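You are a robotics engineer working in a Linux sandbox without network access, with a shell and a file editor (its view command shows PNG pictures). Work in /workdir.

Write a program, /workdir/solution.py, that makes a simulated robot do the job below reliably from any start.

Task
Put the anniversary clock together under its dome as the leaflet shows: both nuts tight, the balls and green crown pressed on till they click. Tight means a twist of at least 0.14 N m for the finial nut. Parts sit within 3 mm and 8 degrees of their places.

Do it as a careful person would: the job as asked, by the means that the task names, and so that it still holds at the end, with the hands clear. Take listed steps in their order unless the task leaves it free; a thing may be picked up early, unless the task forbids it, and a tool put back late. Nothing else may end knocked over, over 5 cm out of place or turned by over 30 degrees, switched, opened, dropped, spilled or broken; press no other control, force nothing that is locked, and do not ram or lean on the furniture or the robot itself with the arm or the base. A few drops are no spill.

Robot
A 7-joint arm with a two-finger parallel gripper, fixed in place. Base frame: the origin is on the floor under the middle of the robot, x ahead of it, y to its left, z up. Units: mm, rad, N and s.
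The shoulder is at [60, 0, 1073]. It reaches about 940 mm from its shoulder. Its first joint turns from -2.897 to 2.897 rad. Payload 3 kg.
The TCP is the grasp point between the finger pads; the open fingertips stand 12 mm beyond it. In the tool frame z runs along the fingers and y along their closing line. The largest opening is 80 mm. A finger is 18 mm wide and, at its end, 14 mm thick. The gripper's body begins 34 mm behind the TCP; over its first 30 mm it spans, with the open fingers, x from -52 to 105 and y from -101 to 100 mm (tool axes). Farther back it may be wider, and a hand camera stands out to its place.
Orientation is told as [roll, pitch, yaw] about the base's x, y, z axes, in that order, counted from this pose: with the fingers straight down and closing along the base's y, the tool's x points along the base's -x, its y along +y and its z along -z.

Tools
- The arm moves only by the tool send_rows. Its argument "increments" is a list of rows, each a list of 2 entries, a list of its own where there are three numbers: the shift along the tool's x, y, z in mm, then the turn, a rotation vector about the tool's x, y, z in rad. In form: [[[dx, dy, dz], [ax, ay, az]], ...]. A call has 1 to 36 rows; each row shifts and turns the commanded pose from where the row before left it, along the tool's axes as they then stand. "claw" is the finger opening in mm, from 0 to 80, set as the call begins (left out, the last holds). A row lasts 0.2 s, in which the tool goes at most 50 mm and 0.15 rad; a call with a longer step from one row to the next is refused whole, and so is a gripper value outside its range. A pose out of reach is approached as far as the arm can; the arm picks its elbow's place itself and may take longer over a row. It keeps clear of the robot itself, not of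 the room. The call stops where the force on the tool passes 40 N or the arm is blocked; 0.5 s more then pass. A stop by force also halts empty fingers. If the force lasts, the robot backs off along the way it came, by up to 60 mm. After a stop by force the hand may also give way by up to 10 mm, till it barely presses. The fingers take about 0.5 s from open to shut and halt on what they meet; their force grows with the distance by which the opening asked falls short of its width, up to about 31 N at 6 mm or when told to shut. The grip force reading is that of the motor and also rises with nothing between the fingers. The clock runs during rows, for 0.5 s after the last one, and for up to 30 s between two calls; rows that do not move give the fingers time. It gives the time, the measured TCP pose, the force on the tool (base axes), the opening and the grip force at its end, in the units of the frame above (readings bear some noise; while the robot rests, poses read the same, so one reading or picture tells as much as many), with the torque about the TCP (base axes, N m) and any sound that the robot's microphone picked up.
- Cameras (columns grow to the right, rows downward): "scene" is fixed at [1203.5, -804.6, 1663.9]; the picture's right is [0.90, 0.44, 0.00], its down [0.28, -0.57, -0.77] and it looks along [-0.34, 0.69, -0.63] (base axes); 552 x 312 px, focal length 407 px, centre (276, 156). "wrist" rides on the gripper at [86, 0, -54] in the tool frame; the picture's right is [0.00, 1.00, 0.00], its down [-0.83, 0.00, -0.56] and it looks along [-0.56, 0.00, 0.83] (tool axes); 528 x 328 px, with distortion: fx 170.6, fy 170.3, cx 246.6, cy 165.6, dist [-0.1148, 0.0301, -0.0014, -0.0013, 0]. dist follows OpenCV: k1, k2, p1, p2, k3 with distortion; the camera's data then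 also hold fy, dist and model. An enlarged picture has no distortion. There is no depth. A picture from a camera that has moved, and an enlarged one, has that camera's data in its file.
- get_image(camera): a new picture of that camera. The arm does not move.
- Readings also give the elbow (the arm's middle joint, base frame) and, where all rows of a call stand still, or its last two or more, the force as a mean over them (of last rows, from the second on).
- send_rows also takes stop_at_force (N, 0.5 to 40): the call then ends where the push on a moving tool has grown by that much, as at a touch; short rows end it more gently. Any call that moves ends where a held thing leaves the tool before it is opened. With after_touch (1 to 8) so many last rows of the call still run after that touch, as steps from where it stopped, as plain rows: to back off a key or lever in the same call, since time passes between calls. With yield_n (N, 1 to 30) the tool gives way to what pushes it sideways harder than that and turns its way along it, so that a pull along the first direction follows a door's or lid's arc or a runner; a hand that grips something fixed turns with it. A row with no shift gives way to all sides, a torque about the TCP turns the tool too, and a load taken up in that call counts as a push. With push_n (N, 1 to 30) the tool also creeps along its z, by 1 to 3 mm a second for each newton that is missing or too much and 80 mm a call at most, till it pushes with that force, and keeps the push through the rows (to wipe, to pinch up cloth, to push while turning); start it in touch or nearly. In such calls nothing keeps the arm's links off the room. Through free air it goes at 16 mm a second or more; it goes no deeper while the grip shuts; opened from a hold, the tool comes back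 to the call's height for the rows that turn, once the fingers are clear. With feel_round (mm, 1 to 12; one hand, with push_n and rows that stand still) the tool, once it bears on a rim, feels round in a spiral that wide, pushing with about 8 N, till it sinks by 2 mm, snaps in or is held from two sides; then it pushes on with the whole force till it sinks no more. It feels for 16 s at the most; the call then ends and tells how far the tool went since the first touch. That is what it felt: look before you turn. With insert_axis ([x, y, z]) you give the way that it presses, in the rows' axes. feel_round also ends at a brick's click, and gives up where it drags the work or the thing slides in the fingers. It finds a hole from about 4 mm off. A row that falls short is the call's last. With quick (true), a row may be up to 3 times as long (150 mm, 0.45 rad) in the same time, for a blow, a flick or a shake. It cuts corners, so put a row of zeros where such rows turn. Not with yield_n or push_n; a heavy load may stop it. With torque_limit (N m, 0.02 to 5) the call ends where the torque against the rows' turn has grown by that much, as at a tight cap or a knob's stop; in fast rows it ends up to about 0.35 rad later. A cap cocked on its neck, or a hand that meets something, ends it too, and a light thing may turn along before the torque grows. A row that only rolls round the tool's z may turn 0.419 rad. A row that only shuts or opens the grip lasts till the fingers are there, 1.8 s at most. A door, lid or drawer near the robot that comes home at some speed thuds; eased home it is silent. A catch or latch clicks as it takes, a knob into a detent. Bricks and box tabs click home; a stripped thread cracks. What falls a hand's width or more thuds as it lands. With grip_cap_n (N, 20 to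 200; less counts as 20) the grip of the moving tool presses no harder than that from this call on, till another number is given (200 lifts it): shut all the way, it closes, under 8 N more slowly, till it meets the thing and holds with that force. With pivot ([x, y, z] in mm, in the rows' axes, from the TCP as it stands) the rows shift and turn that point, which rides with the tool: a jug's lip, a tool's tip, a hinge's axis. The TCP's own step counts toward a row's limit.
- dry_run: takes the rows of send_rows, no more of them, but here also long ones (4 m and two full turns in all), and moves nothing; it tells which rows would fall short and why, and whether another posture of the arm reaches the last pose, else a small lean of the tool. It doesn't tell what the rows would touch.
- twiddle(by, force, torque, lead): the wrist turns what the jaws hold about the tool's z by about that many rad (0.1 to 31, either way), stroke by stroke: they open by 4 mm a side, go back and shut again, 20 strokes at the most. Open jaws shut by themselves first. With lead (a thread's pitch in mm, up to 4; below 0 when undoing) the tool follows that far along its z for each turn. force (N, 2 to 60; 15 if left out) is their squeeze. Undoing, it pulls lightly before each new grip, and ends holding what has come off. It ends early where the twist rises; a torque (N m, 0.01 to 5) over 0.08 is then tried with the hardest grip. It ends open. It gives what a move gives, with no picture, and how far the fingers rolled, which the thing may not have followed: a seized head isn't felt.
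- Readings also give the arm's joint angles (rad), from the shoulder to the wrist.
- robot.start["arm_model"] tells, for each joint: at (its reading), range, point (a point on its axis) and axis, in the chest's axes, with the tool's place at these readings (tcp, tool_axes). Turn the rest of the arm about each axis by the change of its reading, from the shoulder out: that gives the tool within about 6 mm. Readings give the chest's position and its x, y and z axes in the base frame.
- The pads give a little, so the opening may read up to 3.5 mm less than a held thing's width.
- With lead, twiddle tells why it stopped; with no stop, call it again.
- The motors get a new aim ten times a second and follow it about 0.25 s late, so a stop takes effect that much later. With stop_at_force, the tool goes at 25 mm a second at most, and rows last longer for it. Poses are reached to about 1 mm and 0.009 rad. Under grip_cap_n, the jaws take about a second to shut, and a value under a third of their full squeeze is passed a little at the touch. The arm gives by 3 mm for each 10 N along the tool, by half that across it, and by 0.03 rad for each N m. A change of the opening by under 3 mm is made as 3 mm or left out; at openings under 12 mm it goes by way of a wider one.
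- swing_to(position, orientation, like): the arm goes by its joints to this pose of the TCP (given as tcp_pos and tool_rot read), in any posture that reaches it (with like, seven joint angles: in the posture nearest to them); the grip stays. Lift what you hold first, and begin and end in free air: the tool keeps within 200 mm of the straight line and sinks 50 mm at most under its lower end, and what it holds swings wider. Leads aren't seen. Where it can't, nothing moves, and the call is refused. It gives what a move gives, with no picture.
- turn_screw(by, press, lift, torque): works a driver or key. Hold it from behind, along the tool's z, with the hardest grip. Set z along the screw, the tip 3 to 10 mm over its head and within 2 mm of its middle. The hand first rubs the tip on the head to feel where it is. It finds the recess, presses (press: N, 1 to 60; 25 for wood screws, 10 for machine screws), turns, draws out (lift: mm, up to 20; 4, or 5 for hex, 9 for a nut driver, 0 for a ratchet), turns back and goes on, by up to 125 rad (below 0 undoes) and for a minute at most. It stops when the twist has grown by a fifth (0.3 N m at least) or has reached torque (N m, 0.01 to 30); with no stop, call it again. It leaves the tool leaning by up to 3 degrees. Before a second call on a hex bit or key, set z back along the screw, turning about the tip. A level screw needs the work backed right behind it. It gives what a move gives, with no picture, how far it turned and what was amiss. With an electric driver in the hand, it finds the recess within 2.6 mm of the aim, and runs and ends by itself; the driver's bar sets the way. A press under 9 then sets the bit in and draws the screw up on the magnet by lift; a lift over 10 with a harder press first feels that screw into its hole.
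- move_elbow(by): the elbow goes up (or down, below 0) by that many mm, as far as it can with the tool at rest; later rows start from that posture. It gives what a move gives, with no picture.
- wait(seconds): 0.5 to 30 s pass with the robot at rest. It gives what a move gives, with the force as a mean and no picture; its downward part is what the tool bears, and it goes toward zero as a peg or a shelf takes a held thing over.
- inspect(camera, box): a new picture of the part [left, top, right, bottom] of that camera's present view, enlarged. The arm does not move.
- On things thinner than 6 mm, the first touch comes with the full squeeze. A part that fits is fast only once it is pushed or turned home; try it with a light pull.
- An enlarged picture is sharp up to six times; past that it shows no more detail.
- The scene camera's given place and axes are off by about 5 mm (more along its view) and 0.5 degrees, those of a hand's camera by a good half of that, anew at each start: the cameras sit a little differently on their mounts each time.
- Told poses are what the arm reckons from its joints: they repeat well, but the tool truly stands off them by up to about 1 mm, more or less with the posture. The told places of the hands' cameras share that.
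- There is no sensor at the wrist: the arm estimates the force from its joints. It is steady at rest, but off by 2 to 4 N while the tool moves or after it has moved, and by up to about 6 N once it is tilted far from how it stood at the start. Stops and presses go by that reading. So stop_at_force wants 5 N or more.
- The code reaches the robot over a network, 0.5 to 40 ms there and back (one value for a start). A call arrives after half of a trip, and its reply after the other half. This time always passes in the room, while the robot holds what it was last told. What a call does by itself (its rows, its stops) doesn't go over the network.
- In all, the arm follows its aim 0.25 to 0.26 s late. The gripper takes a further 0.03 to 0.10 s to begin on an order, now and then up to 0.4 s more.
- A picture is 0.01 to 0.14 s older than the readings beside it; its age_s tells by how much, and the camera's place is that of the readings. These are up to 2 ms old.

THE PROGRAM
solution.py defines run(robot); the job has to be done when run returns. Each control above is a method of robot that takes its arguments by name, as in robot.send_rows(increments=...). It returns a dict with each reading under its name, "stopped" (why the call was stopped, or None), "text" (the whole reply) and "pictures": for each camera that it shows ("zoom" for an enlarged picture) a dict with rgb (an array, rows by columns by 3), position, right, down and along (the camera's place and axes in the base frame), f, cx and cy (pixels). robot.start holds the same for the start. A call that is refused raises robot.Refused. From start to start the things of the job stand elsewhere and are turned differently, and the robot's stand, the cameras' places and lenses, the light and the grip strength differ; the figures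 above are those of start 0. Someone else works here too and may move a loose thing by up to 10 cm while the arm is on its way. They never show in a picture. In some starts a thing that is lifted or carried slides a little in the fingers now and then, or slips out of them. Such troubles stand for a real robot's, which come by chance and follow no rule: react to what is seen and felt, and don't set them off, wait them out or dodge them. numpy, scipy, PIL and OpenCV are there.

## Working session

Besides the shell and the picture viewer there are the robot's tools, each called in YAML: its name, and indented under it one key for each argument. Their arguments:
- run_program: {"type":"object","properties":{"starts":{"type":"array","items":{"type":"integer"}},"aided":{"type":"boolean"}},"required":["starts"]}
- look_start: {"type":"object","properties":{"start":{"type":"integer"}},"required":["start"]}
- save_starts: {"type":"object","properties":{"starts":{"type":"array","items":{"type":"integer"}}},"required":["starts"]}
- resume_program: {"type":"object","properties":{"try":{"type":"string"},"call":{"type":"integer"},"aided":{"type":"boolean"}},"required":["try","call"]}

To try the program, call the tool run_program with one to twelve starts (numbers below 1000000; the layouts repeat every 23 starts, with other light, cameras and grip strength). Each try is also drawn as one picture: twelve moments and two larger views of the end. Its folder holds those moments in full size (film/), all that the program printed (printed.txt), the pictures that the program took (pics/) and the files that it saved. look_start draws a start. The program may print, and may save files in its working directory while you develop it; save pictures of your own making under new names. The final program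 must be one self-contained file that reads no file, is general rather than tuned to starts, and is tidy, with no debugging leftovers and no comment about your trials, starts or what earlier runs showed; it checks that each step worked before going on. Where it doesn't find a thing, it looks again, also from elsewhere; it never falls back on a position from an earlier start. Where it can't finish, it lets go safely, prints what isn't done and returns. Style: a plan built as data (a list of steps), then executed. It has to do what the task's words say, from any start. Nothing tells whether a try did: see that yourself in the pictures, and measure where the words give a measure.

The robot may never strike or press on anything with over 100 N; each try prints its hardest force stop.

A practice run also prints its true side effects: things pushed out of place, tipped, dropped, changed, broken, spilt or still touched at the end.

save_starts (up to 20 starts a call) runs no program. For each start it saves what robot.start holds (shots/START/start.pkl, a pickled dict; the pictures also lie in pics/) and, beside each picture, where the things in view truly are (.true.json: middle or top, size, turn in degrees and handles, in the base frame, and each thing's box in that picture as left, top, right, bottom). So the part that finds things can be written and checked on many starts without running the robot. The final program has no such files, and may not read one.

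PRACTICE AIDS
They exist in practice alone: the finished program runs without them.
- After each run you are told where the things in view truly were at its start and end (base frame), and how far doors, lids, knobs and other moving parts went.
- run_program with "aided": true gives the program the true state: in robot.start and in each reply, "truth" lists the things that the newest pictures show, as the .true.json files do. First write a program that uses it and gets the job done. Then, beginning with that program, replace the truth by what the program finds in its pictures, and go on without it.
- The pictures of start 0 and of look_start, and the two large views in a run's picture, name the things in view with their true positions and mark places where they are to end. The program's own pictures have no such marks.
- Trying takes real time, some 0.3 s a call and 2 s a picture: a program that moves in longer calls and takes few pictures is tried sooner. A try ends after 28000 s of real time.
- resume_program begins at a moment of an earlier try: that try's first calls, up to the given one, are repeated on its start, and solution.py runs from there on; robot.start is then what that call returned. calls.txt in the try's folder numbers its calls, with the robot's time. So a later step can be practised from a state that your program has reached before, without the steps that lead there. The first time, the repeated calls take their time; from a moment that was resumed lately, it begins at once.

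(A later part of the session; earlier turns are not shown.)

```bash
cd /workdir && cat dev/off.py dev/z_dev.py src/y_plan.py; cat dev/slips.py
```

```text
import json,glob,sys,os,pickle
from PIL import Image
for f in sorted(glob.glob('/workdir/src/[a-y]_*.py')): exec(open(f).read())
from scipy.spatial import cKDTree
np.set_printoptions(precision=2,suppress=True,linewidth=170)
def pic(run,n):
    f=glob.glob(f'/workdir/runs/{run}*/pics/{n:03d}_*.png')[0]
    d=json.load(open(f[:-4]+'.json'));d['rgb']=np.array(Image.open(f).convert('RGB'));return d
def draw(view,items,k=2,crop=None,flip=False):
    im=cv2.resize(view.rgb,None,fx=k,fy=k,interpolation=cv2.INTER_CUBIC);allp=[]
    for sh,pose in items:
        p,_=view.outline(sh,pose);px=(view.project(p)+.5)*k-.5;allp.append(px)
        for u,v in px: cv2.circle(im,(int(u*8),int(v*8)),6,(255,0,255),-1,cv2.LINE_AA,3)
    if crop is not None and len(np.concatenate(allp)):
        a=np.concatenate(allp);lo=np.maximum(a.min(0)-crop,0).astype(int);hi=(a.max(0)+crop).astype(int)
        im=im[lo[1]:hi[1],lo[0]:hi[0]]
    return im[::-1,::-1] if flip else im
def sheet(ims,out='/workdir/pics/m.png',W=1700):
    x=y=h=0;pos=[]
    for im in ims:
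        if x+im.shape[1]>W and x: x=0;y+=h;h=0
        pos.append((x,y));x+=im.shape[1];h=max(h,im.shape[0])
    S=np.zeros((y+h,max(p[0]+i.shape[1] for p,i in zip(pos,ims)),3),np.uint8)
    for (x,y),im in zip(pos,ims): S[y:y+im.shape[0],x:x+im.shape[1]]=im
    Image.fromarray(S).save(out)
def fit_params(build,x0,sig,reaches=(1.5,0.8,0.4,0.25),its=2):
    """build(x)->list of (view,shape,pose,mount)"""
    names=list(x0);x=np.array([x0[n] for n in names],float);xs=x.copy();sg=np.array([sig.get(n,sig.get('*',2.0)) for n in names])
    free=[i for i in range(len(x)) if sg[i]>0]
    B=lambda x:build(dict(zip(names,x)))
    def lines(x,occl):
        out=[]
        for v,sh,pose,m in B(x):
            v.pose=v.told@m
            p,w=v.outline(sh,pose) if occl else sh.lines(pose,v.eye)
            out.append((v,)+v.across(p,w)+(v.scale(carry(pose,sh.middle)),p))
        return out
    for reach in reaches:
      for _ in range(its):
        obs=[]
        for v,px,n,sc,p in lines(x,True):
            o,t=v.edge_offsets(px,n,max(1,reach*sc));obs.append((px+n*o[:,None],t/(1+(o/sc/max(.6*reach,.6/sc))**2)**2,p,n))
        def res(x):
            r=[]
            for (v,px,n,sc,p),(e,w,p0,n0) in zip(lines(x,False),obs):
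                i=cKDTree(np.c_[p,np.abs(n)*.5]).query(np.c_[p0,np.abs(n0)*.5])[1];nn=n[i]*np.sign((n[i]*n0).sum(1))[:,None]
                r.append(((e-px[i])*nn).sum(1)/sc*np.sqrt(w))
            return np.concatenate(r)
        r0=res(x);J=[]
        for i in free:
            h=min(sg[i]*0.02,0.05);y=x.copy();y[i]+=h;d=(res(y)-r0)/h;J.append(d*sg[i])
        J=np.array(J).T/0.3
        H=J.T@J+np.eye(len(free))
        x[free]+=sg[free]*np.linalg.solve(H,-J.T@r0/0.3-(x-xs)[free]/sg[free])
    sd=np.sqrt(np.diag(np.linalg.inv(H)))*sg[free]
    print('rms',np.sqrt((r0**2).sum()/sum(o[1].sum() for o in obs)),' '.join(f'{names[i]}={x[i]:.4g}({s:.1g})' for i,s in zip(free,sd)))
    B(x);lines(x,False)
    return dict(zip(names,x))
def mount(p): return frame([p['mx'],p['my'],p['mz']],[p['ma'],p['mb'],p['mc']])
M0=dict(mx=0,my=0,mz=0,ma=0,mb=0,mc=0);MS=dict(mx=3,my=3,mz=3,ma=.006,mb=.006,mc=.006)
def hough(views,pose,rr,zz,k=4):
    out=np.zeros((len(zz),len(rr)));ring=circle(1,90)
    for v in views:
        F=v.edge_field(0.7)
        for i,z in enumerate(zz):
            P=np.concatenate([ring[None]*rr[:,None,None],np.full((len(rr),90,1),z)],2).reshape(-1,3)
            Wd=np.tile(np.c_[-ring[:,1],ring[:,0],np.zeros(90)],(len(rr),1))
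            px,n=v.across(carry(pose,P),Wd@pose[:3,:3].T)
            s=(sample(F,px)*np.c_[n[:,0]**2-n[:,1]**2,2*n[:,0]*n[:,1]]).sum(1)*v.shows(px)
            out[i]+=np.maximum(s,0).reshape(len(rr),90).mean(1)
    return out
def side(view,pose,rmax,z0,z1,k=12,grid=5):
    """picture resampled on the plane through the lathe axis that faces the eye"""
    ax=pose[:3,2];e=unit(np.cross(ax,view.eye-pose[:3,3]))
    r,z=np.meshgrid(np.arange(-rmax,rmax,1/k),np.arange(z1,z0,-1/k))
    im=sample(view.rgb,view.project(pose[:3,3]+r[...,None]*e+z[...,None]*ax)).copy()
    im=(255*(im/255.)**.7).astype(np.uint8)
    for g in np.arange(-200,300,grid):
        if -rmax<=g<rmax: im[::4,int(round((g+rmax)*k))]=(0,255,255)
        if z0<g<=z1: im[int(round((z1-g)*k)),::4]=(0,255,255);cv2.putText(im,str(g),(0,int((z1-g)*k)),0,.35,(255,255,0))
    return im
def load(run): return pickle.load(open(glob.glob(f'/workdir/runs/{run}/log.pkl')[0],'rb'))
class Fake: pass
def truth_pose(t,shape):
    R=Rotation.from_euler('ZY',[t['yaw'],t['tilt']],degrees=True).as_matrix()
    return frame(np.array(t['centre'])-R@shape.middle,R)
def fake_camera(D):
    r=Fake();r.start=D['start'];arm=Arm(r);cam=Camera(r,arm)
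    cam.mounts+=[inverse(d['T'])@View(d).told for d in D['log'] if 'wide' in d['tag']]
    for d in D['log']:
        if d['tag']=='finger':
            v=View(d)
            for side,f in FINGER_LINES.items():
                pose=cam.tool_in(v)@frame(Y*side*d['g']/2)
                if v.shows(v.project(carry(pose,f.middle))): cam.finger_sightings.append((View(d),f,pose))
    return cam
exec(open('/workdir/dev/aid.py').read())
import re
def pc(run,call):
    """the picture taken by a traced call"""
    d=sorted(glob.glob(f'/workdir/runs/{run}*'))[0]
    k=[int(l.split('pic')[-1]) for l in open(d+'/trace.txt') if l.startswith(f'{call} ')][0]
    fs=sorted([f for f in glob.glob(d+'/pics/*.png') if not os.path.basename(f).startswith('000')],key=lambda f:int(os.path.basename(f).split('_')[0]))
    f=fs[k-1];p=json.load(open(f[:-4]+'.json'));p['rgb']=np.array(Image.open(f).convert('RGB'));return p
def show(run,calls,W=1600,k=1):
    ims=[]
    for n in calls:
        im=cv2.resize(pc(run,n)['rgb'],None,fx=k,fy=k,interpolation=cv2.INTER_AREA);cv2.putText(im,str(n),(4,16),0,.6,(255,0,255),2);ims.append(im)
    sheet(ims,W=W)
KINDS={k.name:k for k in NAMES.values()}
def looks(run):
    return pickle.load(open(sorted(glob.glob(f'/workdir/runs/{run}*'))[0]+'/looks.pkl','rb'))
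def view_of(run,L):
    v=View(pc(run,L['call']));v.pose=L['pose'];v.screens=[(eval(n),p) for n,p in L['screens']];return v
def true_of(L):
    k=KINDS[L['kind']];name=[n for n,x in NAMES.items() if x is k][0];m=carry(L['prior'],k.shape.middle)
    c=[t for t in L['truth'] if t['name']==name]
    return min(c,key=lambda t:np.linalg.norm(np.array(t['centre'])-m)) if c else None
def state(run,call):
    """a Worker restored from a saved state (no robot)"""
    d=sorted(glob.glob(f'/workdir/runs/{run}*'))[0]
    SS=pickle.load(open(d+'/states.pkl','rb'));S=SS[call]
    pics={}
    for c in('scene','wrist'):
        f=f'/workdir/start0/pics/000_{c}.png';p=json.load(open(f[:-4]+'.json'));p['rgb']=np.array(Image.open(f).convert('RGB'));pics[c]=p
    r=Fake();r.start={**S['start'],**S['reply'],'pictures':pics}
    w=Worker(r);K={k.name:k for k in NAMES.values()};dec=lambda d:Thing(**dict(d,kind=K[d['kind']]));r=w.room
    r.things=[dec(d) for d in S['things']];r.lost=[dec(d) for d in S['lost']];r.held=None if S['held'] is None else r.things[S['held']]
    r.grasp=S['grasp'] and Hold(**S['grasp']);r.table=S['table'];r.bare_points=S['bare'];w.camera.error=S['error'];w.camera.mounts=S['mounts'];w.eyes.sector=S['sector'];w.arm.aim=S['aim'];w.S=S
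    return w


# ======================= dev only =======================
import time, traceback, pickle
NAMES={'clock base':BASE,'pendulum':PENDULUM,'pillar foot':FOOT,'clock pillar':PILLAR,'clock platform':PLATFORM,'clock movement':MOVEMENT,'glass dome':DOME,'pendulum ball':BALL,'finial nut':NUT,'clock crown':CROWN,'clock parts board':BOARD,'platform rest':REST,'clock leaflet':LEAFLET}
DEV={'truth':[], 'f':None, 'n':0, 'pics':0}
def note(*a):
    DEV['f'].write('   # '+' '.join(str(np.round(x,2).tolist()) if isinstance(x,(np.ndarray,float,np.floating)) else str(x) for x in a)+'\n');DEV['f'].flush()
class Traced:
    def __init__(s,robot):
        s.r=robot;s.start=robot.start;s.Refused=robot.Refused;DEV['f']=s.f=open('trace.txt','w');s.n=0
    def __getattr__(s,name):
        def call(**k):
            s.n+=1;DEV['n']=s.n
            try: r=getattr(s.r,name)(**k)
            except s.Refused as e:
                s.f.write(f'{s.n} {name} REFUSED {e}\n');s.f.flush();s.n-=1;raise
            if 'truth' in r: DEV['truth']=r['truth']
            DEV['pics']+=len(r.get('pictures',{}))
            a={x:(len(y) if x=='increments' else np.round(y,2).tolist() if isinstance(y,(list,float)) else y) for x,y in k.items() if x not in('position','orientation','like')}
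            skip=('clock','tcp_pos','tool_rot','force:','wrist_torque','grip_','joint','elbow','chest','stops so far','mean force','truth')
            extra=[l[:200] for l in r['text'].split('\n') if not l.startswith(skip)] if 'tcp_pos' in r else f"pic{DEV['pics']}"
            s.f.write(f"{s.n} {name} {a} -> {r.get('clock','')} {r.get('tcp_pos','')} {r.get('tool_rot','')} F{r.get('force','')} w{r.get('grip_width','')} T{r.get('wrist_torque',['']*3)[2]} {extra}\n");s.f.flush()
            return r
        return call
def versus(thing):
    """error of the thing's middle against the truth"""
    name=[n for n,k in NAMES.items() if k.name==thing.kind.name][0];k=NAMES[name]
    c=[t for t in DEV['truth'] if t['name']==name]
    if not c: return ''
    m=carry(thing.pose,k.shape.middle+(Z*.7 if k is BALL else 0));t=min(c,key=lambda t:np.linalg.norm(np.array(t['centre'])-m))
    return f"ERR {np.round(m-t['centre'],1).tolist()} tilt {np.degrees(thing.tilt):.0f}/{t['tilt']} yaw {np.degrees(heading(thing.pose[:3,0])):.0f}/{t['yaw']}"
def wrap(cls,name,after):
    old=getattr(cls,name)
    def new(s,*a,**k):
        t=time.process_time()
        try: r=old(s,*a,**k)
        except Trouble as e:
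            note(name,'TROUBLE',e);raise
        after(s,r,time.process_time()-t,*a,**k);return r
    setattr(cls,name,new)
_refine=refine
def refine(*a,**k):
    r=_refine(*a,**k);DEV['support']=np.array(r[1]);return r
SHAPES={id(v):k for k,v in list(globals().items()) if isinstance(v,Shape)};SHAPES.update({id(FINGERS[s]):f'FINGERS[{s}]' for s in (-1,1)})
LOG=[]
_look=Eyes.look_at
def look(s,thing,*a):
    v=_look(s,thing,*a);v.call=DEV['n']
    LOG.append(dict(call=v.call,pose=v.pose,tool=s.camera.tool_in(v),screens=[(SHAPES[id(sh)],p) for sh,p in v.screens],kind=thing.kind.name,prior=thing.pose,built=thing.built,held=thing is s.room.held,
        members=[(m.kind.name,m.pose) for m in thing.members],truth=DEV['truth'],why=traceback.extract_stack()[-2].name,table=s.room.table))
    return v
Eyes.look_at=look
wrap(Eyes,'update',lambda s,r,t,th,views:note('update',th.kind.name,len(views),r,DEV.get('support'),th.pose[:3,3],versus(th)))
wrap(Eyes,'check_held',lambda s,r,t:note('held',s.room.held.kind.name,DEV.get('support'),'in tool',inverse(s.room.grasp.pose)[:3,3],inverse(s.room.grasp.pose)[:3,2],versus(s.room.held)))
wrap(Eyes,'height_over',lambda s,r,t,p,*a:note('height',p.kind.name,r,versus(p)))
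wrap(Eyes,'survey',lambda s,r,t:[note('survey',t,'table',s.room.table,'mount',s.camera.error[:3,3],1000*turn_between(np.eye(4),s.camera.error))]+[note('  ',x.kind.name,x.middle) for x in s.room.things])
wrap(Planner,'move',lambda s,r,t,th,*a:note('move',th.kind.name,f'{t:.1f}s',r and ('cost',round(float(r.cost),2),'slide',r.seat.slide,'open',r.take.opening,r.put.opening,'take z',r.take.pose[:3,2].round(2).tolist(),'put z',r.put.pose[:3,2].round(2).tolist(),'in tool',inverse(r.hold.pose)[:3,3].round(1).tolist())))
wrap(Worker,'lower',lambda s,r,t,*a:note('lower ->',r,versus(s.room.held)))
wrap(Worker,'insert',lambda s,r,t,f,g,tr:note('insert ->',r,s.room.held.kind.name,s.arm.pose[:3,3]-g[:3,3]))
wrap(Eyes,'hole_of',lambda s,r,t,b:note('hole',r,versus(b)))
STATES={}
def snapshot(w,tag):
    r=w.room;enc=lambda t:dict(kind=t.kind.name,**{k:v for k,v in vars(t).items() if k not in('kind','members')})
    STATES[DEV['n']]=dict(tag=tag,things=[enc(t) for t in r.things],lost=[enc(t) for t in r.lost],held=r.things.index(r.held) if r.held else None,
        grasp=r.grasp and vars(r.grasp).copy(),table=r.table,bare=r.bare_points,mistaken=[enc(t) for t in r.mistaken],error=w.camera.error,mounts=list(w.camera.mounts),sector=w.eyes.sector,aim=w.arm.aim,
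        reply={k:v for k,v in w.arm.reply.items() if k not in('pictures','truth')},start={k:v for k,v in w.arm.robot.start.items() if k not in('pictures','truth')},truth=DEV['truth'])
def restore(w,S):
    K={k.name:k for k in NAMES.values()};dec=lambda d:Thing(**dict(d,kind=K[d['kind']]));r=w.room
    r.things=[dec(d) for d in S['things']];r.lost=[dec(d) for d in S['lost']];r.held=None if S['held'] is None else r.things[S['held']]
    r.grasp=S['grasp'] and Hold(**S['grasp']);r.table=S['table'];r.bare_points=S['bare'];w.camera.error=S['error'];w.camera.mounts=S['mounts'];w.eyes.sector=S['sector'];w.arm.aim=S['aim']
_regain=Worker.regain
def regain(s):
    snapshot(s,DEV.get('step'));note('STATE',DEV['n']);return _regain(s)
Worker.regain=regain
_carry_out=carry_out
def carry_out(worker,name,*a):
    note('=====',name);t=time.time();c=time.process_time();DEV['worker']=worker;DEV['step']=name
    r=_carry_out(worker,name,*a)
    note('end',name,r,f'{time.time()-t:.0f}s real {time.process_time()-c:.0f}s cpu')
    return r
_print=print
def print(*a):
    note('PRINT',*a)
    if not str(a[0]).startswith('done'): _print(f"[{DEV['n']}]",*a)
_run=run
RESUME=None
def resumed(robot):
    """RESUME=(state, number of steps)"""
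    S,count=RESUME
    pics={c:robot.get_image(camera=c)['pictures'][c] for c in('scene','wrist')}
    robot.start={**S['start'],**S['reply'],'pictures':pics}
    w=Worker(robot);restore(w,S);i=[p[0] for p in PLAN].index(S['tag'])
    for step in PLAN[i:i+count]:
        if not carry_out(w,*step): break
def run(robot):
    t=time.time()
    try: (resumed if RESUME else _run)(Traced(robot))
    except Exception: _print(traceback.format_exc()[-1500:]);note(traceback.format_exc())
    pickle.dump(LOG,open('looks.pkl','wb'));pickle.dump(STATES,open('states.pkl','wb'))
    _print(f"calls {DEV['n']} pics {DEV['pics']} real {time.time()-t:.0f}s cpu {time.process_time():.0f}s mem {__import__('resource').getrusage(0).ru_maxrss//1024}")
def _after_wrench(s,r,t,*a):
    s.camera.take();n=min([x for x in DEV['truth'] if x['name']=='finial nut'] or [None],key=lambda x:x and gap(x['centre'],s.arm.pose[:3,3]));b=[x for x in DEV['truth'] if x['name']=='clock base']
    note('wrench',r,'nutyaw',n and n['yaw'],'baseyaw',b and b[0]['yaw'])
wrap(Worker,'wrench',_after_wrench)


# ---------------------------------------------------------------------------
# The plan, in the leaflet's order
# ---------------------------------------------------------------------------

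ATTEMPTS = 12


def on_rods(height):
    return [frame((side * ROD_X, 0, height)) for side in (-1, 1)]


FIT_PENDULUM = Fitting(PENDULUM, [frame(Z * 34.7)], 25.3, 8, Worker.see_seated)
FIT_BALL = Fitting(BALL, [quarter(k) @ frame((PIN_CIRCLE, 0, 4.9)) for k in range(4)], 9.4, 4.5, Worker.press_home,
                   carrier=PENDULUM)
FIT_FOOT = Fitting(FOOT, on_rods(PLINTH_TOP), 90, 15, Worker.see_seated, snug=False, slides=(0, 25, 47, 60))
FIT_PILLAR = Fitting(PILLAR, on_rods(43), 78, 15, Worker.see_seated, snug=False, slides=(0, 25, 50))
FIT_PLATFORM = Fitting(PLATFORM, [frame(Z * 105)], 16, 6, Worker.see_seated, snug=False)
FIT_NUT = Fitting(NUT, on_rods(116), 5, 3.6, Worker.screw_down)
FIT_MOVEMENT = Fitting(MOVEMENT, [frame(Z * 109.6) @ quarter(k) for k in (0, 2)], 9.5, 4, Worker.see_seated)
FIT_CROWN = Fitting(CROWN, [frame(Z * 183.6)], 8.2, 5, Worker.press_home)
FIT_DOME = Fitting(DOME, [frame(Z * 22)], 195, 7, Worker.see_seated, snug=False, further=8)

PLAN = [
    ("find the parts", Worker.survey),
    ("make room round the base", Worker.make_room, [FIT_FOOT, FIT_PILLAR, FIT_PLATFORM, FIT_NUT, FIT_MOVEMENT, FIT_CROWN]),
    ("put the pendulum on the centre pin", Worker.assemble, FIT_PENDULUM),
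    *[(f"press ball {number} onto the pendulum", Worker.assemble, FIT_BALL) for number in (1, 2, 3, 4)],
    ("square the pendulum", Worker.square_pendulum),
    *[(f"put foot {number} on its rod", Worker.assemble, FIT_FOOT) for number in (1, 2)],
    *[(f"put pillar {number} on its rod", Worker.assemble, FIT_PILLAR) for number in (1, 2)],
    ("lay the platform on the pillars", Worker.assemble, FIT_PLATFORM),
    *[(f"screw nut {number} tight", Worker.assemble, FIT_NUT) for number in (1, 2)],
    ("stand the movement on the platform", Worker.assemble, FIT_MOVEMENT),
    ("press the crown onto the movement", Worker.assemble, FIT_CROWN),
    ("set the dome over the clock", Worker.assemble, FIT_DOME),
    ("look the clock over", Worker.look_over, [MOVEMENT, CROWN]),
    ("stand clear", Worker.stand_clear),
]


def carry_out(worker, name, action, *arguments):
    """Do one step, trying again after a trouble. Tells whether it is done."""
    for _ in range(ATTEMPTS):
        try:
            worker.regain()
            action(worker, *arguments)
            print(f"done: {name}")
            return True
        except Trouble as trouble:
            print(f"trouble ({name}): {trouble}")
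    return False


def run(robot):
    worker = Worker(robot)
    for index, step in enumerate(PLAN):
        if not carry_out(worker, *step):
            worker.give_up()
            print("not done: " + "; ".join(name for name, *_ in PLAN[index:]))
            return
import glob,re,sys,collections
for f in sorted(glob.glob('/workdir/runs/0*/trace.txt')):
    if int(f.split('/')[-2][:3])<int(sys.argv[1]): continue
    L=open(f).read().split('\n');last=None;takes=0;out=[];z0=None;nuts=[]
    for i,l in enumerate(L):
        if '# move' in l and 'None' not in l: mv=l
        if "'claw': 0.0" in l and 'send_rows' in l:
            m=re.search(r'-> ([\d.]+) \[(.*?)\]',l);t0=float(m[1]);z0=eval(m[2])[2];takes+=1
            last=globals().get('mv','')
            if 'move nut' in last and 'w0.0' not in l: nuts.append(last.split("'in tool', ")[-1][:-1])
        if 'left the tool' in l and not l.startswith('   #'):
            m=re.search(r'-> ([\d.]+) \[(.*?)\]',l)
            out.append(f"   {l.split()[0]} {l.split()[1]} dt {float(m[1])-t0:.1f} dz {eval(m[2])[2]-z0:.0f} {last.split()[2]} {last.split(chr(39)+'take z'+chr(39))[-1][:22]} {last.split(chr(39)+'in tool')[-1]}")
    print(f.split('/')[-2],takes,sorted(set(nuts)));print('\n'.join(out)) if out else 0
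```

```bash
cd /workdir && cat src/c_vision.py && sed -n 1,90p src/b_parts.py; grep -n "# held" runs/055_start134/trace.txt | tail -30
```

```text
# ---------------------------------------------------------------------------
# Pictures, and fitting a shape to the edges in them
# ---------------------------------------------------------------------------

EDGE_NOISE = 0.4
PICTURE_WORTH = 300


def sample(image, pixels):
    """The image read between its pixels at an array of (column, row) places."""
    flat = np.asarray(pixels, np.float32).reshape(-1, 2)
    width = 256
    padded = np.resize(flat, ((len(flat) // width + 1) * width, 2)).reshape(-1, width, 2)
    values = cv2.remap(image, padded, None, cv2.INTER_LINEAR, borderMode=cv2.BORDER_REPLICATE)
    return values.reshape(-1, *image.shape[2:])[:len(flat)].reshape(np.shape(pixels)[:-1] + image.shape[2:])


class View:
    """One picture with its camera, and the shapes (with their poses) that stand in its way."""

    def __init__(self, picture, mount_error=None, screens=()):
        self.rgb = np.asarray(picture["rgb"])
        self.size = np.array(self.rgb.shape[1::-1])
        axes = Rotation.from_matrix(np.array([picture[key] for key in ("right", "down", "along")]).T)
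        self.told = frame(picture["position"], axes.as_matrix())
        self.pose = self.told if mount_error is None else self.told @ mount_error
        self.focal = np.array([picture["f"], picture.get("fy", picture["f"])], float)
        self.centre = np.array([picture["cx"], picture["cy"]], float) - 0.5
        self.bend = picture.get("dist")
        self.screens = list(screens)
        logs = np.log(self.rgb.astype(np.float32) + 12)
        red, green, blue = cv2.split(logs)
        self.tones = cv2.merge([(red + green + blue) / 3, red - blue, 1.5 * (green - (red + blue) / 2)])
        self.fields, self.blurs = {}, {}

    @property
    def eye(self):
        return self.pose[:3, 3]

    def project(self, points):
        local = carry(inverse(self.pose), points)
        flat = local[..., :2] / np.maximum(local[..., 2:], 1.0)
        if self.bend is not None:
            flat = distorted(flat, self.bend)
        return flat * self.focal + self.centre

    def rays(self, pixels):
        wanted = (np.asarray(pixels, float) - self.centre) / self.focal
        flat = wanted
        for _ in range(12 if self.bend is not None else 0):
            flat = flat + wanted - distorted(flat, self.bend)
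        return np.concatenate([flat, np.ones_like(flat[..., :1])], -1) @ self.pose[:3, :3].T

    def on_plane(self, pixels, height):
        """Where the rays through these pixels meet a level plane."""
        ways = self.rays(pixels)
        return self.eye + ways * (height - self.eye[2]) / np.minimum(ways[..., 2:], -1e-3)

    def shows(self, pixels, border=3):
        return ((pixels >= border) & (pixels < self.size - 1 - border)).all(-1)

    def scale(self, point):
        """Pixels per mm at a point."""
        return float(self.focal[0] / max((point - self.eye) @ self.pose[:3, 2], 1.0))

    def softened(self, blur):
        if blur not in self.blurs:
            self.blurs[blur] = cv2.GaussianBlur(self.tones, (0, 0), blur)
        return self.blurs[blur]

    def edge_field(self, spread):
        """Each pixel's edge direction as a doubled angle, of length 1 on clear edges, spread out by some pixels."""
        spread = round(max(spread, 0.5) * 2) / 2
        if spread not in self.fields:
            soft = self.softened(1.0)
            gx, gy = (cv2.Sobel(soft, cv2.CV_32F, *order, scale=0.125) for order in ((1, 0), (0, 1)))
            power = (gx * gx + gy * gy).sum(2)
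            floor = 6 * float(np.median(power)) + 1e-5
            edges = cv2.merge([(gx * gx - gy * gy).sum(2), 2 * (gx * gy).sum(2)]) / (power + floor)[..., None]
            self.fields[spread] = cv2.GaussianBlur(edges, (0, 0), spread)
        return self.fields[spread]

    def outline(self, shape, pose):
        """The points and directions of the shape's lines that this picture should show."""
        points, ways = shape.lines(pose, self.eye, shape.drawn)
        keep = self.shows(self.project(points))
        keep[keep] = ~shape.hides(pose, points[keep], self.eye)
        points, ways = joined([(points[keep], ways[keep]), shape.lines(pose, self.eye, shape.through)])
        hidden = ~self.shows(self.project(points))
        for screen, place in self.screens:
            hidden |= screen.hides(place, points, self.eye, 0.5)
        return points[~hidden], ways[~hidden]

    def across(self, points, ways):
        """The points' pixels, and the directions across their lines in the picture."""
        pixels = self.project(points)
        along = unit(self.project(points + 0.1 * ways) - pixels)
        return pixels, np.stack([-along[..., 1], along[..., 0]], -1)

    def edge_offsets(self, pixels, normals, reach):
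        """How far along each normal the likeliest edge lies, and how much it is to be trusted."""
        stride = max(0.5, reach / 5)
        offsets = np.arange(-int(2.5 * reach / stride) - 3, int(2.5 * reach / stride) + 4) * stride
        soft = self.softened(round(max(0.7, 0.8 * stride), 1))
        lines = pixels[:, None] + normals[:, None] * offsets[None, :, None]
        beside = normals[:, None, ::-1] * (1, -1) * max(1.5, stride)
        profile = sum(sample(soft, lines + side * beside) for side in (-1, 0, 1)) / 3
        slope = np.linalg.norm(profile[:, 2:] - profile[:, :-2], axis=2)
        offsets = offsets[1:-1]
        inner = slope[:, 1:-1]
        peaks = (inner >= slope[:, :-2]) & (inner > slope[:, 2:])
        best = np.argmax(peaks * np.sqrt(inner) * np.exp(-0.5 * (offsets[1:-1] / reach) ** 2), axis=1) + 1
        before, peak, after = (slope[np.arange(len(best)), best + k] for k in (-1, 0, 1))
        fine = np.clip(0.5 * (before - after) / np.minimum(before - 2 * peak + after, -1e-6), -1, 1)
        return offsets[best] + fine * stride, peak ** 2 / (peak ** 2 + (0.03 * stride) ** 2 + 0.01 ** 2)


def distorted(flat, bend):
    k1, k2, p1, p2 = bend[:4]
    x, y = flat[..., 0], flat[..., 1]
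    square = np.minimum(x * x + y * y, 6.0)
    radial = 1 + k1 * square + k2 * square ** 2
    return np.stack([x * radial + 2 * p1 * x * y + p2 * (square + 2 * x * x),
                     y * radial + p1 * (square + 2 * y * y) + 2 * p2 * x * y], -1)


def doubled(normals):
    return np.stack([normals[..., 0] ** 2 - normals[..., 1] ** 2, 2 * normals[..., 0] * normals[..., 1]], -1)


def edge_support(shape, pose, views, shifts=np.zeros((1, 3)), spread=0.0):
    """For each shift of the pose, how well the shape's lines lie on edges in the pictures (0 to 1)."""
    total, count = np.zeros(len(shifts)), 0
    for view in views:
        points, ways = view.outline(shape, pose)
        if len(points):
            pixels, normals = view.across(points, ways)
            middle = carry(pose, shape.middle)
            moved = pixels + (view.project(middle + shifts) - view.project(middle))[:, None]
            total += (sample(view.edge_field(spread * view.scale(middle)), moved) * doubled(normals)).sum((1, 2))
            count += len(points)
    return total / max(count, 1)


def best_match(shape, poses, views, shifts, spread):
    """The pose and shift, out of all pairs, whose lines lie best on edges. Later poses and far shifts count less."""
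    leaning = 1 - 0.05 * (shifts ** 2).sum(1) / max((shifts ** 2).sum(1).max(), 1e-9)
    support = np.array([edge_support(shape, pose, views, shifts, spread) * leaning * (1 - 0.003 * rank)
                        for rank, pose in enumerate(poses)])
    row, column = np.unravel_index(np.argmax(support), support.shape)
    return shifted(poses[row], shifts[column])


def swung(pose, axis, about, step, count):
    """The pose, and copies of it turned by more and more steps to either side."""
    return [turned(pose, axis * step * k, about) for k in sorted(range(-count, count + 1), key=abs)]


def edge_equations(view, shape, pose, outline, reach, about, worth):
    """Linear equations (rows, misses in mm, weights) for the small shift and turn that put lines on edges.
    Errors along a picture's edges go together, so it counts for no more than worth points."""
    points, ways = carry(pose, outline[0]), outline[1] @ pose[:3, :3].T
    pixels, normals = view.across(points, ways)
    scale = view.scale(carry(pose, shape.middle))
    offsets, trust = view.edge_offsets(pixels, normals, max(reach * scale, 1.0))
    slopes = np.stack([((view.project(points + 0.1 * axis) - pixels) * normals).sum(1) for axis in np.eye(3)], 1)
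    slopes /= 0.1 * scale
    misses = offsets / scale
    weights = trust / (1 + (misses / max(0.6 * reach, 0.6 / scale)) ** 2) ** 2 * view.shows(pixels)
    return np.c_[slopes, np.cross(points - about, slopes)], misses, weights * min(1.0, worth / max(len(points), 1))


def damped_step(rows, misses, weights, gone):
    """Solve edge equations for unknowns that are expected to stay within 1 of where they began."""
    weighted = rows.T * weights / EDGE_NOISE ** 2
    return np.linalg.solve(weighted @ rows + np.eye(len(gone)), weighted @ misses - gone)


def own_outline(view, shape, pose):
    points, ways = view.outline(shape, pose)
    return carry(inverse(pose), points), ways @ pose[:3, :3]


def refine(shape, pose, views, freedom, axes=np.eye(3), about=None, reaches=(1.2, 0.8, 0.5, 0.3),
           slips=None, slacks=None, worth=PICTURE_WORTH):
    """Fit the pose to the edges, and tell how well each picture then agrees. freedom: how far it may go along and
    about the given axes. Each picture may see it shifted by a slip of its own, of about that picture's slack."""
    count = len(views)
    slacks = np.repeat([0.01] * count if slacks is None else slacks, 3)
    basis = block_diag(np.kron(np.eye(2), axes) * freedom, np.diag(slacks))
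    pivot = shape.middle if about is None else carry(inverse(pose), about)
    slips = np.zeros((count, 3)) if slips is None else np.array(slips)
    gone = np.r_[np.zeros(6), slips.ravel() / slacks]
    for reach in reaches:
        outlines = {index: own_outline(view, shape, shifted(pose, slips[index])) for index, view in enumerate(views)}
        outlines = {index: outline for index, outline in outlines.items() if len(outline[0]) > 5}
        for _ in range(3 if outlines else 0):
            about, equations = carry(pose, pivot), []
            for index, outline in outlines.items():
                rows, misses, weights = edge_equations(views[index], shape, shifted(pose, slips[index]), outline,
                                                       reach, about, worth)
                equations.append((np.c_[rows, np.kron(np.eye(count)[index], rows[:, :3])] @ basis, misses, weights))
            step = damped_step(*joined(equations), gone)
            gone, step = gone + step, basis @ step
            pose, slips = shifted(turned(pose, step[3:6], about), step[:3]), slips + step[6:].reshape(-1, 3)
    return pose, [edge_support(shape, shifted(pose, slip), [view])[0] for view, slip in zip(views, slips)]


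def own_slip(shape, pose, view, reach=2.0):
    """The small shift across its line of sight at which one picture shows the shape best."""
    shifts = flat_grid(reach, 0.25, *view.pose[:3, :2].T)
    return (best_match(shape, [pose], [view], shifts, 0.2) - pose)[:3, 3]


def rings_round(centres, axes, radius):
    """The points and directions of a circle round each centre, square to its axis."""
    first = unit(np.cross(axes, (0.6, 0.0, 0.8)))[:, None]
    second = np.cross(axes[:, None], first)
    cosine, sine = circle(1.0, 20).T[..., None]
    return centres[:, None] + radius * (first * cosine + second * sine), second * cosine - first * sine


def hole_signs(view, centre, holes):
    """For each way that a ball's hole may point: how well each circle of its mouth lies on edges, and how dark it is."""
    edges, light = view.edge_field(0.3 * view.scale(centre)), view.softened(1.0)
    signs = []
    for radius, depth in BALL_MOUTH:
        pixels, normals = view.across(*rings_round(centre + holes * depth, holes, radius))
        signs.append((sample(edges, pixels) * doubled(normals)).sum(2).mean(1))
    flat, bore = (sample(light, view.project(rings_round(centre + holes * depth, holes, radius)[0]))[..., 0]
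                  for radius, depth in ((5.0, 8.2), (1.5, 7.0)))
    return np.array(signs + [np.clip(np.percentile(flat, 25, axis=1) - np.median(bore, axis=1), -0.3, 0.8)])


def find_hole(pose, views):
    """The way that a tilted ball's hole most likely points, and how well the pictures that face it agree."""
    steps = np.arange(6000)
    heights = 1 - steps / len(steps) * 1.85
    holes = np.c_[np.c_[np.cos(2.39996 * steps), np.sin(2.39996 * steps)] * np.sqrt(1 - heights ** 2)[:, None], heights]
    signs, weight = np.zeros((len(BALL_MOUTH) + 1, len(holes))), np.full(len(holes), 0.15)
    for view in views:
        centre = carry(pose, BALL_SHAPE.middle) + own_slip(LOOSE_BALL_SHAPE, pose, view, 3.0)
        facing = holes @ unit(view.eye - centre) - 0.2
        seen = facing > 0
        signs[:, seen] += facing[seen] * hole_signs(view, centre, holes[seen])
        weight[seen] += facing[seen]
    support = (signs[:-1].mean(0) + signs[:-1].min(0) + signs[-1]) / 2 / weight
    return holes[np.argmax(support)], support.max()


# ---------------------------------------------------------------------------
# The kit and what else stands on the table. A part's z is its axis as built, from its underside.
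# ---------------------------------------------------------------------------

ROD_X, ROD_TOP, PLINTH_TOP = 48.0, 121.0, 31.0
PIN_CIRCLE, BOARD_TOP = 26.0, 10.7


def pin(radius, bottom, top, x=0.0, y=0.0):
    return Lathe([(radius, bottom), (radius, top - 1.1), (radius - 1.1, top)], frame((x, y, 0)), smooth=(0, 1))


def stadium(half_length, radius):
    return np.r_[circle(radius, 11, (half_length - radius, 0), -np.pi / 2, np.pi / 2),
                 circle(radius, 11, (radius - half_length, 0), np.pi / 2, 1.5 * np.pi)]


def quarter(index):
    return frame(turn=Z * index * np.pi / 2)


BASE_SHAPE = Shape(
    [Lathe([(81.6, 0), (81.6, 8.5), (75, 21.1), (64.75, 21.11), (64.75, 27.4), (61.8, PLINTH_TOP)], smooth=(0, 1, 3)),
     Lathe([(6.2, PLINTH_TOP), (6.2, 33.8)], smooth=(0,)), pin(2.2, 33.8, 60)]
    + [Lathe([(3, PLINTH_TOP), (3, 105), (3, ROD_TOP - 1.2), (1.8, ROD_TOP)], frame(X * side * ROD_X), smooth=(0, 2))
       for side in (-1, 1)], step=2.0)
PENDULUM_SHAPE = Shape(
    [Lathe([(10, 0), (10, 5.7), (5.2, 9.9), (5.2, 40), (7.35, 43.1), (7.35, 52.6), (3, 57.8)], smooth=(0, 3))]
    + [solid for k in range(4) for solid in (
        Lathe([(5.95, 0), (5.95, 4.9)], quarter(k) @ frame(X * PIN_CIRCLE)),
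        pin(2.25, 4.9, 14.3, *level(k * np.pi / 2)[:2] * PIN_CIRCLE),
        Prism(rectangle(7, 3.05, (15, 0)), 0.5, 3.5, quarter(k)))], step=1.0)
BALL_SHAPE = Shape([Sphere(9.8, frame(Z * 8.3))], step=0.5)
LOOSE_BALL_SHAPE = Shape(BALL_SHAPE.solids, [Horizon(*BALL_SHAPE.solids)], step=0.5)
BALL_MOUTH = ((5.9, 8.2), (4.1, 8.2), (2.7, 6.7))
FOOT_SHAPE = Shape([Lathe([(10.5, 0), (10.5, 12)])], [Rings([(5.35, 0), (5.35, 12)])], step=0.8)
PILLAR_SHAPE = Shape([Lathe([(7.9, 0), (7.9, 62)])], [Rings([(5.3, 0), (5.3, 62)])], step=1.0)
PLATFORM_SHAPE = Shape([Prism(stadium(60, 17), 0, 4.1), pin(2.45, 4.1, 14, -13), pin(2.45, 4.1, 14, 13)],
                       [Rings([(4.3, 0), (4.3, 4.1)], frame(X * side * ROD_X)) for side in (-1, 1)], step=1.5)
NUT_SHAPE = Shape([Lathe([(9.55, 0), (9.55, 12.9), (5.4, 15.9), (6.9, 20.9), (1.3, 30)])], [Rings([(4.55, 0)])], step=0.7)
MOVEMENT_SHAPE = Shape(
    [Lathe([(29, -15.9), (30, -14.9), (30, 11.2), (31.8, 11.3), (31.8, 15.7), (29.1, 16.9)],
           frame(Z * 41, X * np.pi / 2), smooth=(2,)),
     Prism(rectangle(23.5, 14.4), 0, 12), Lathe([(7, 70), (7, 74)], smooth=(0,)), pin(2.4, 74, 82.2)], step=1.5)
CROWN_SHAPE = Shape([Lathe([(8.45, 0), (8.45, 11.1), (4.2, 13.2)], smooth=(2,)), Sphere(7.25, frame(Z * 19.3)),
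                     Lathe([(3, 25.6), (0.4, 31.2)], smooth=(0, 1))], [Rings([(3.9, 0)])], step=0.7)
DOME_SHAPE = Shape(
    [Lathe([(69, 0), (69, 2.5)], smooth=(0,)), Lathe([(67.3, 2.5), (67.3, 145.3)], smooth=(0, 1)),
     Sphere(67.3, frame(Z * 145.3)),
     Lathe([(11.7, 209.5), (11.7, 212.7), (5.3, 216.2), (5.3, 221.3), (11.45, 225.6), (11.45, 235), (6, 240.3)],
           smooth=(0,))], step=2.0, through=[Rings([(67, 2.5)])])
BOARD_SHAPE = Shape([Prism(rectangle(110, 55), 0, BOARD_TOP)]
                    + [pin(2.4, BOARD_TOP, 19, x, y) for x in (-75, -25, 25, 75) for y in (-26, 26)], step=3.0)
REST_SHAPE = Shape([Prism(rectangle(60, 30), 0, 5.2)] + [Prism(rectangle(4, 30, (x, 0)), 5.2, 17) for x in (-34, 34)],
                   step=2.0)
LEAFLET_SHAPE = Shape([Prism(rectangle(211, 152, (0, 152)), -2, 0, frame(Z * 2, X * np.pi / 3))], step=6.0)


def across_hand(outline, low, high):
    """A solid with an (x, z) outline in the tool's frame, between two places on the closing line."""
    return Prism(outline, -max(low, high), -min(low, high), frame(turn=X * np.pi / 2))


def finger_solids(side, face):
    tip = [(-9, -6), (9, -6), (9, 10.5), (7.5, 12), (-7.5, 12), (-9, 10.5)]
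    return [across_hand(outline, side * (face + inner), side * (face + outer)) for outline, inner, outer in (
        (tip, 0, 14.5), (rectangle(10, 4.5, (0, -10.5)), 9, 21), (rectangle(11, 9.5, (0, -24.5)), 11, 26))]


FINGERS = {side: Shape(finger_solids(side, 0)) for side in (-1, 1)}
FINGER_LINES = {side: Shape([Prism(rectangle(7, 4, (0, side * 5)), -4, 11)], [Strokes(np.array([
    [(8.87, 9.45, -4.87), (8.87, 9.45, 10)], [(9.17, 14.32, -4.87), (9.17, 14.32, 10)],
    [(7.37, 2, 12), (7.37, 12.8, 12)], [(-7.67, 2, -4.87), (-7.67, 7.45, -4.87)]]) * (1, side, 1))], 0.5, True)
    for side in (-1, 1)}
PALM = Shape([across_hand([(-29, -112), (29, -112), (24.5, -70), (20.5, -45), (15.5, -34), (-15.5, -34),
                           (-20.5, -45), (-24.5, -70)], -102, 102)])


@functools.cache
def hand_shape(opening):
    """The gripper with its camera, in the tool's frame."""
    return Shape(PALM.solids + finger_solids(-1, opening / 2) + finger_solids(1, opening / 2) + [
        Prism(rectangle(11, 15, (-41, 0)), -84, -45),
        across_hand([(90, -83), (110, -68), (94, -47), (74, -61)], -15, 15),
        across_hand([(28, -99), (82, -76), (78, -65), (24, -88)], -6, 6),
        Lathe([(45, -200), (45, -108)]), Prism(rectangle(36, 30, (0, -62)), -152, -108)])
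754:   # held ball [0.53] in tool [-2.17, 0.0, 16.14] [-0.21, -0.0, -0.98] ERR [-0.8, -1.1, -0.6] tilt 0/2 yaw -176/5.0
831:   # held foot [0.89] in tool [0.09, 0.02, 15.16] [-0.0, 0.0, -1.0] ERR [-0.3, 0.1, -0.8] tilt 0/0 yaw -0/-129.0
836:   # held foot [0.85] in tool [-0.03, 0.06, 15.25] [-0.0, 0.0, -1.0] ERR [-0.2, 0.1, -1.7] tilt 0/0 yaw -28/-157.0
881:   # held foot [0.86] in tool [0.04, 0.04, 15.97] [-0.0, 0.0, -1.0] ERR [0.2, -0.5, -1.1] tilt 0/0 yaw 0/164.0
886:   # held foot [0.93] in tool [-0.14, 0.03, 16.1] [0.0, 0.0, -1.0] ERR [-0.6, 0.0, -0.8] tilt 0/0 yaw -12/152.0
946:   # held pillar [0.87] in tool [0.37, 0.75, 55.95] [-0.0, -0.01, -1.0] ERR [-0.8, 0.2, -1.0] tilt 1/1 yaw 0/-67.0
951:   # held pillar [0.86] in tool [0.31, 0.69, 56.04] [-0.0, -0.01, -1.0] ERR [-1.1, -0.0, -1.3] tilt 0/0 yaw 3/-65.0
995:   # held pillar [0.86] in tool [0.03, -0.31, 56.43] [0.01, 0.0, -1.0] ERR [-0.4, 0.1, -1.2] tilt 1/0 yaw -0/-24.0
1000:   # held pillar [0.87] in tool [0.05, -0.32, 56.47] [0.01, 0.0, -1.0] ERR [-0.7, -0.4, -0.8] tilt 0/0 yaw 3/-21.0
1055:   # held platform [0.8] in tool [-0.58, 0.04, 20.8] [0.02, 0.0, -1.0] ERR [0.2, 0.4, -0.0] tilt 5/4 yaw 45/-135.0
1115:   # held platform [0.8] in tool [-0.96, -0.02, 20.31] [0.01, 0.01, -1.0] ERR [-0.6, -0.2, -1.0] tilt 5/5 yaw 45/-135.0
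1121:   # held platform [0.78] in tool [-0.6, -0.11, 20.1] [-0.0, 0.01, -1.0] ERR [-0.7, -0.4, 0.2] tilt 1/0 yaw 137/-43.0
1164:   # held nut [0.67] in tool [6.95, 0.02, 7.28] [-1.0, 0.0, -0.01] ERR [-0.3, 0.1, -1.3] tilt 89/90 yaw 158/74.0
1170:   # held nut [0.68] in tool [6.74, 0.05, 7.45] [-1.0, 0.0, -0.01] ERR [-0.7, 0.2, 0.1] tilt 0/1 yaw 92/-87.0
1278:   # held nut [0.67] in tool [-6.16, 0.01, 9.13] [0.96, 0.0, -0.27] ERR [-0.6, -1.1, -0.3] tilt 89/90 yaw -81/13.0
1285:   # held nut [0.67] in tool [-6.02, 0.0, 9.05] [0.96, 0.0, -0.27] ERR [-0.5, -0.6, 0.3] tilt 0/1 yaw -59/121.0
1378:   # held movement [0.17] in tool [-0.05, -0.11, 57.59] [-0.0, 0.0, -1.0] ERR [1.2, 0.8, 18.7] tilt 0/1 yaw 133/133.0
1384:   # held movement [0.07] in tool [-0.05, -0.11, 57.59] [-0.0, 0.0, -1.0] ERR [1.2, 0.7, 18.7] tilt 0/2 yaw 134/134.0
1394:   # held movement [0.09] in tool [-0.05, -0.11, 57.59] [-0.0, 0.0, -1.0] ERR [0.1, 1.3, 16.4] tilt 1/2 yaw 134/134.0
1404:   # held movement [0.39] in tool [-23.33, -0.07, 63.11] [0.46, 0.0, -0.89] ERR [-2.8, 1.5, 4.4] tilt 28/3 yaw 133/134.0
1414:   # held movement [0.42] in tool [-17.36, 0.14, 67.89] [0.37, 0.0, -0.93] ERR [0.0, -0.2, -0.2] tilt 5/23 yaw 134/134.0
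1426:   # held movement [0.25] in tool [-16.31, 0.02, 65.51] [0.37, 0.0, -0.93] ERR [0.0, 0.4, 0.0] tilt 0/19 yaw 133/134.0
1438:   # held movement [0.27] in tool [-9.99, -0.16, 64.7] [0.26, 0.01, -0.97] ERR [0.8, 0.2, 1.6] tilt 7/21 yaw 134/135.0
1457:   # held movement [0.42] in tool [-5.93, 0.07, 64.36] [0.18, 0.0, -0.98] ERR [-0.4, 0.4, 1.3] tilt 5/17 yaw 180/-180.0
1486:   # held movement [0.76] in tool [0.07, 0.14, 57.8] [0.0, -0.01, -1.0] ERR [-0.7, 0.8, -1.2] tilt 0/0 yaw -180/-180.0
1493:   # held movement [0.66] in tool [0.3, 0.14, 57.78] [-0.0, -0.01, -1.0] ERR [-0.6, 0.6, -0.9] tilt 0/0 yaw 134/134.0
1538:   # held crown [0.72] in tool [-7.55, 0.05, 5.67] [1.0, 0.0, -0.03] ERR [-1.4, 0.1, 0.2] tilt 96/97 yaw 14/-153.0
1545:   # held crown [0.77] in tool [-6.89, -0.0, 5.43] [1.0, 0.0, -0.04] ERR [-0.8, -0.1, 2.0] tilt 1/1 yaw 29/-153.0
1583:   # held dome [0.54] in tool [2.53, 1.31, 230.11] [-0.01, -0.01, -1.0] ERR [-1.1, 0.1, 0.7] tilt 0/0 yaw -0/-122.0
1588:   # held dome [0.61] in tool [-2.07, 0.5, 235.37] [0.01, -0.0, -1.0] ERR [-0.5, 1.6, -4.3] tilt 1/1 yaw 44/-77.0
```

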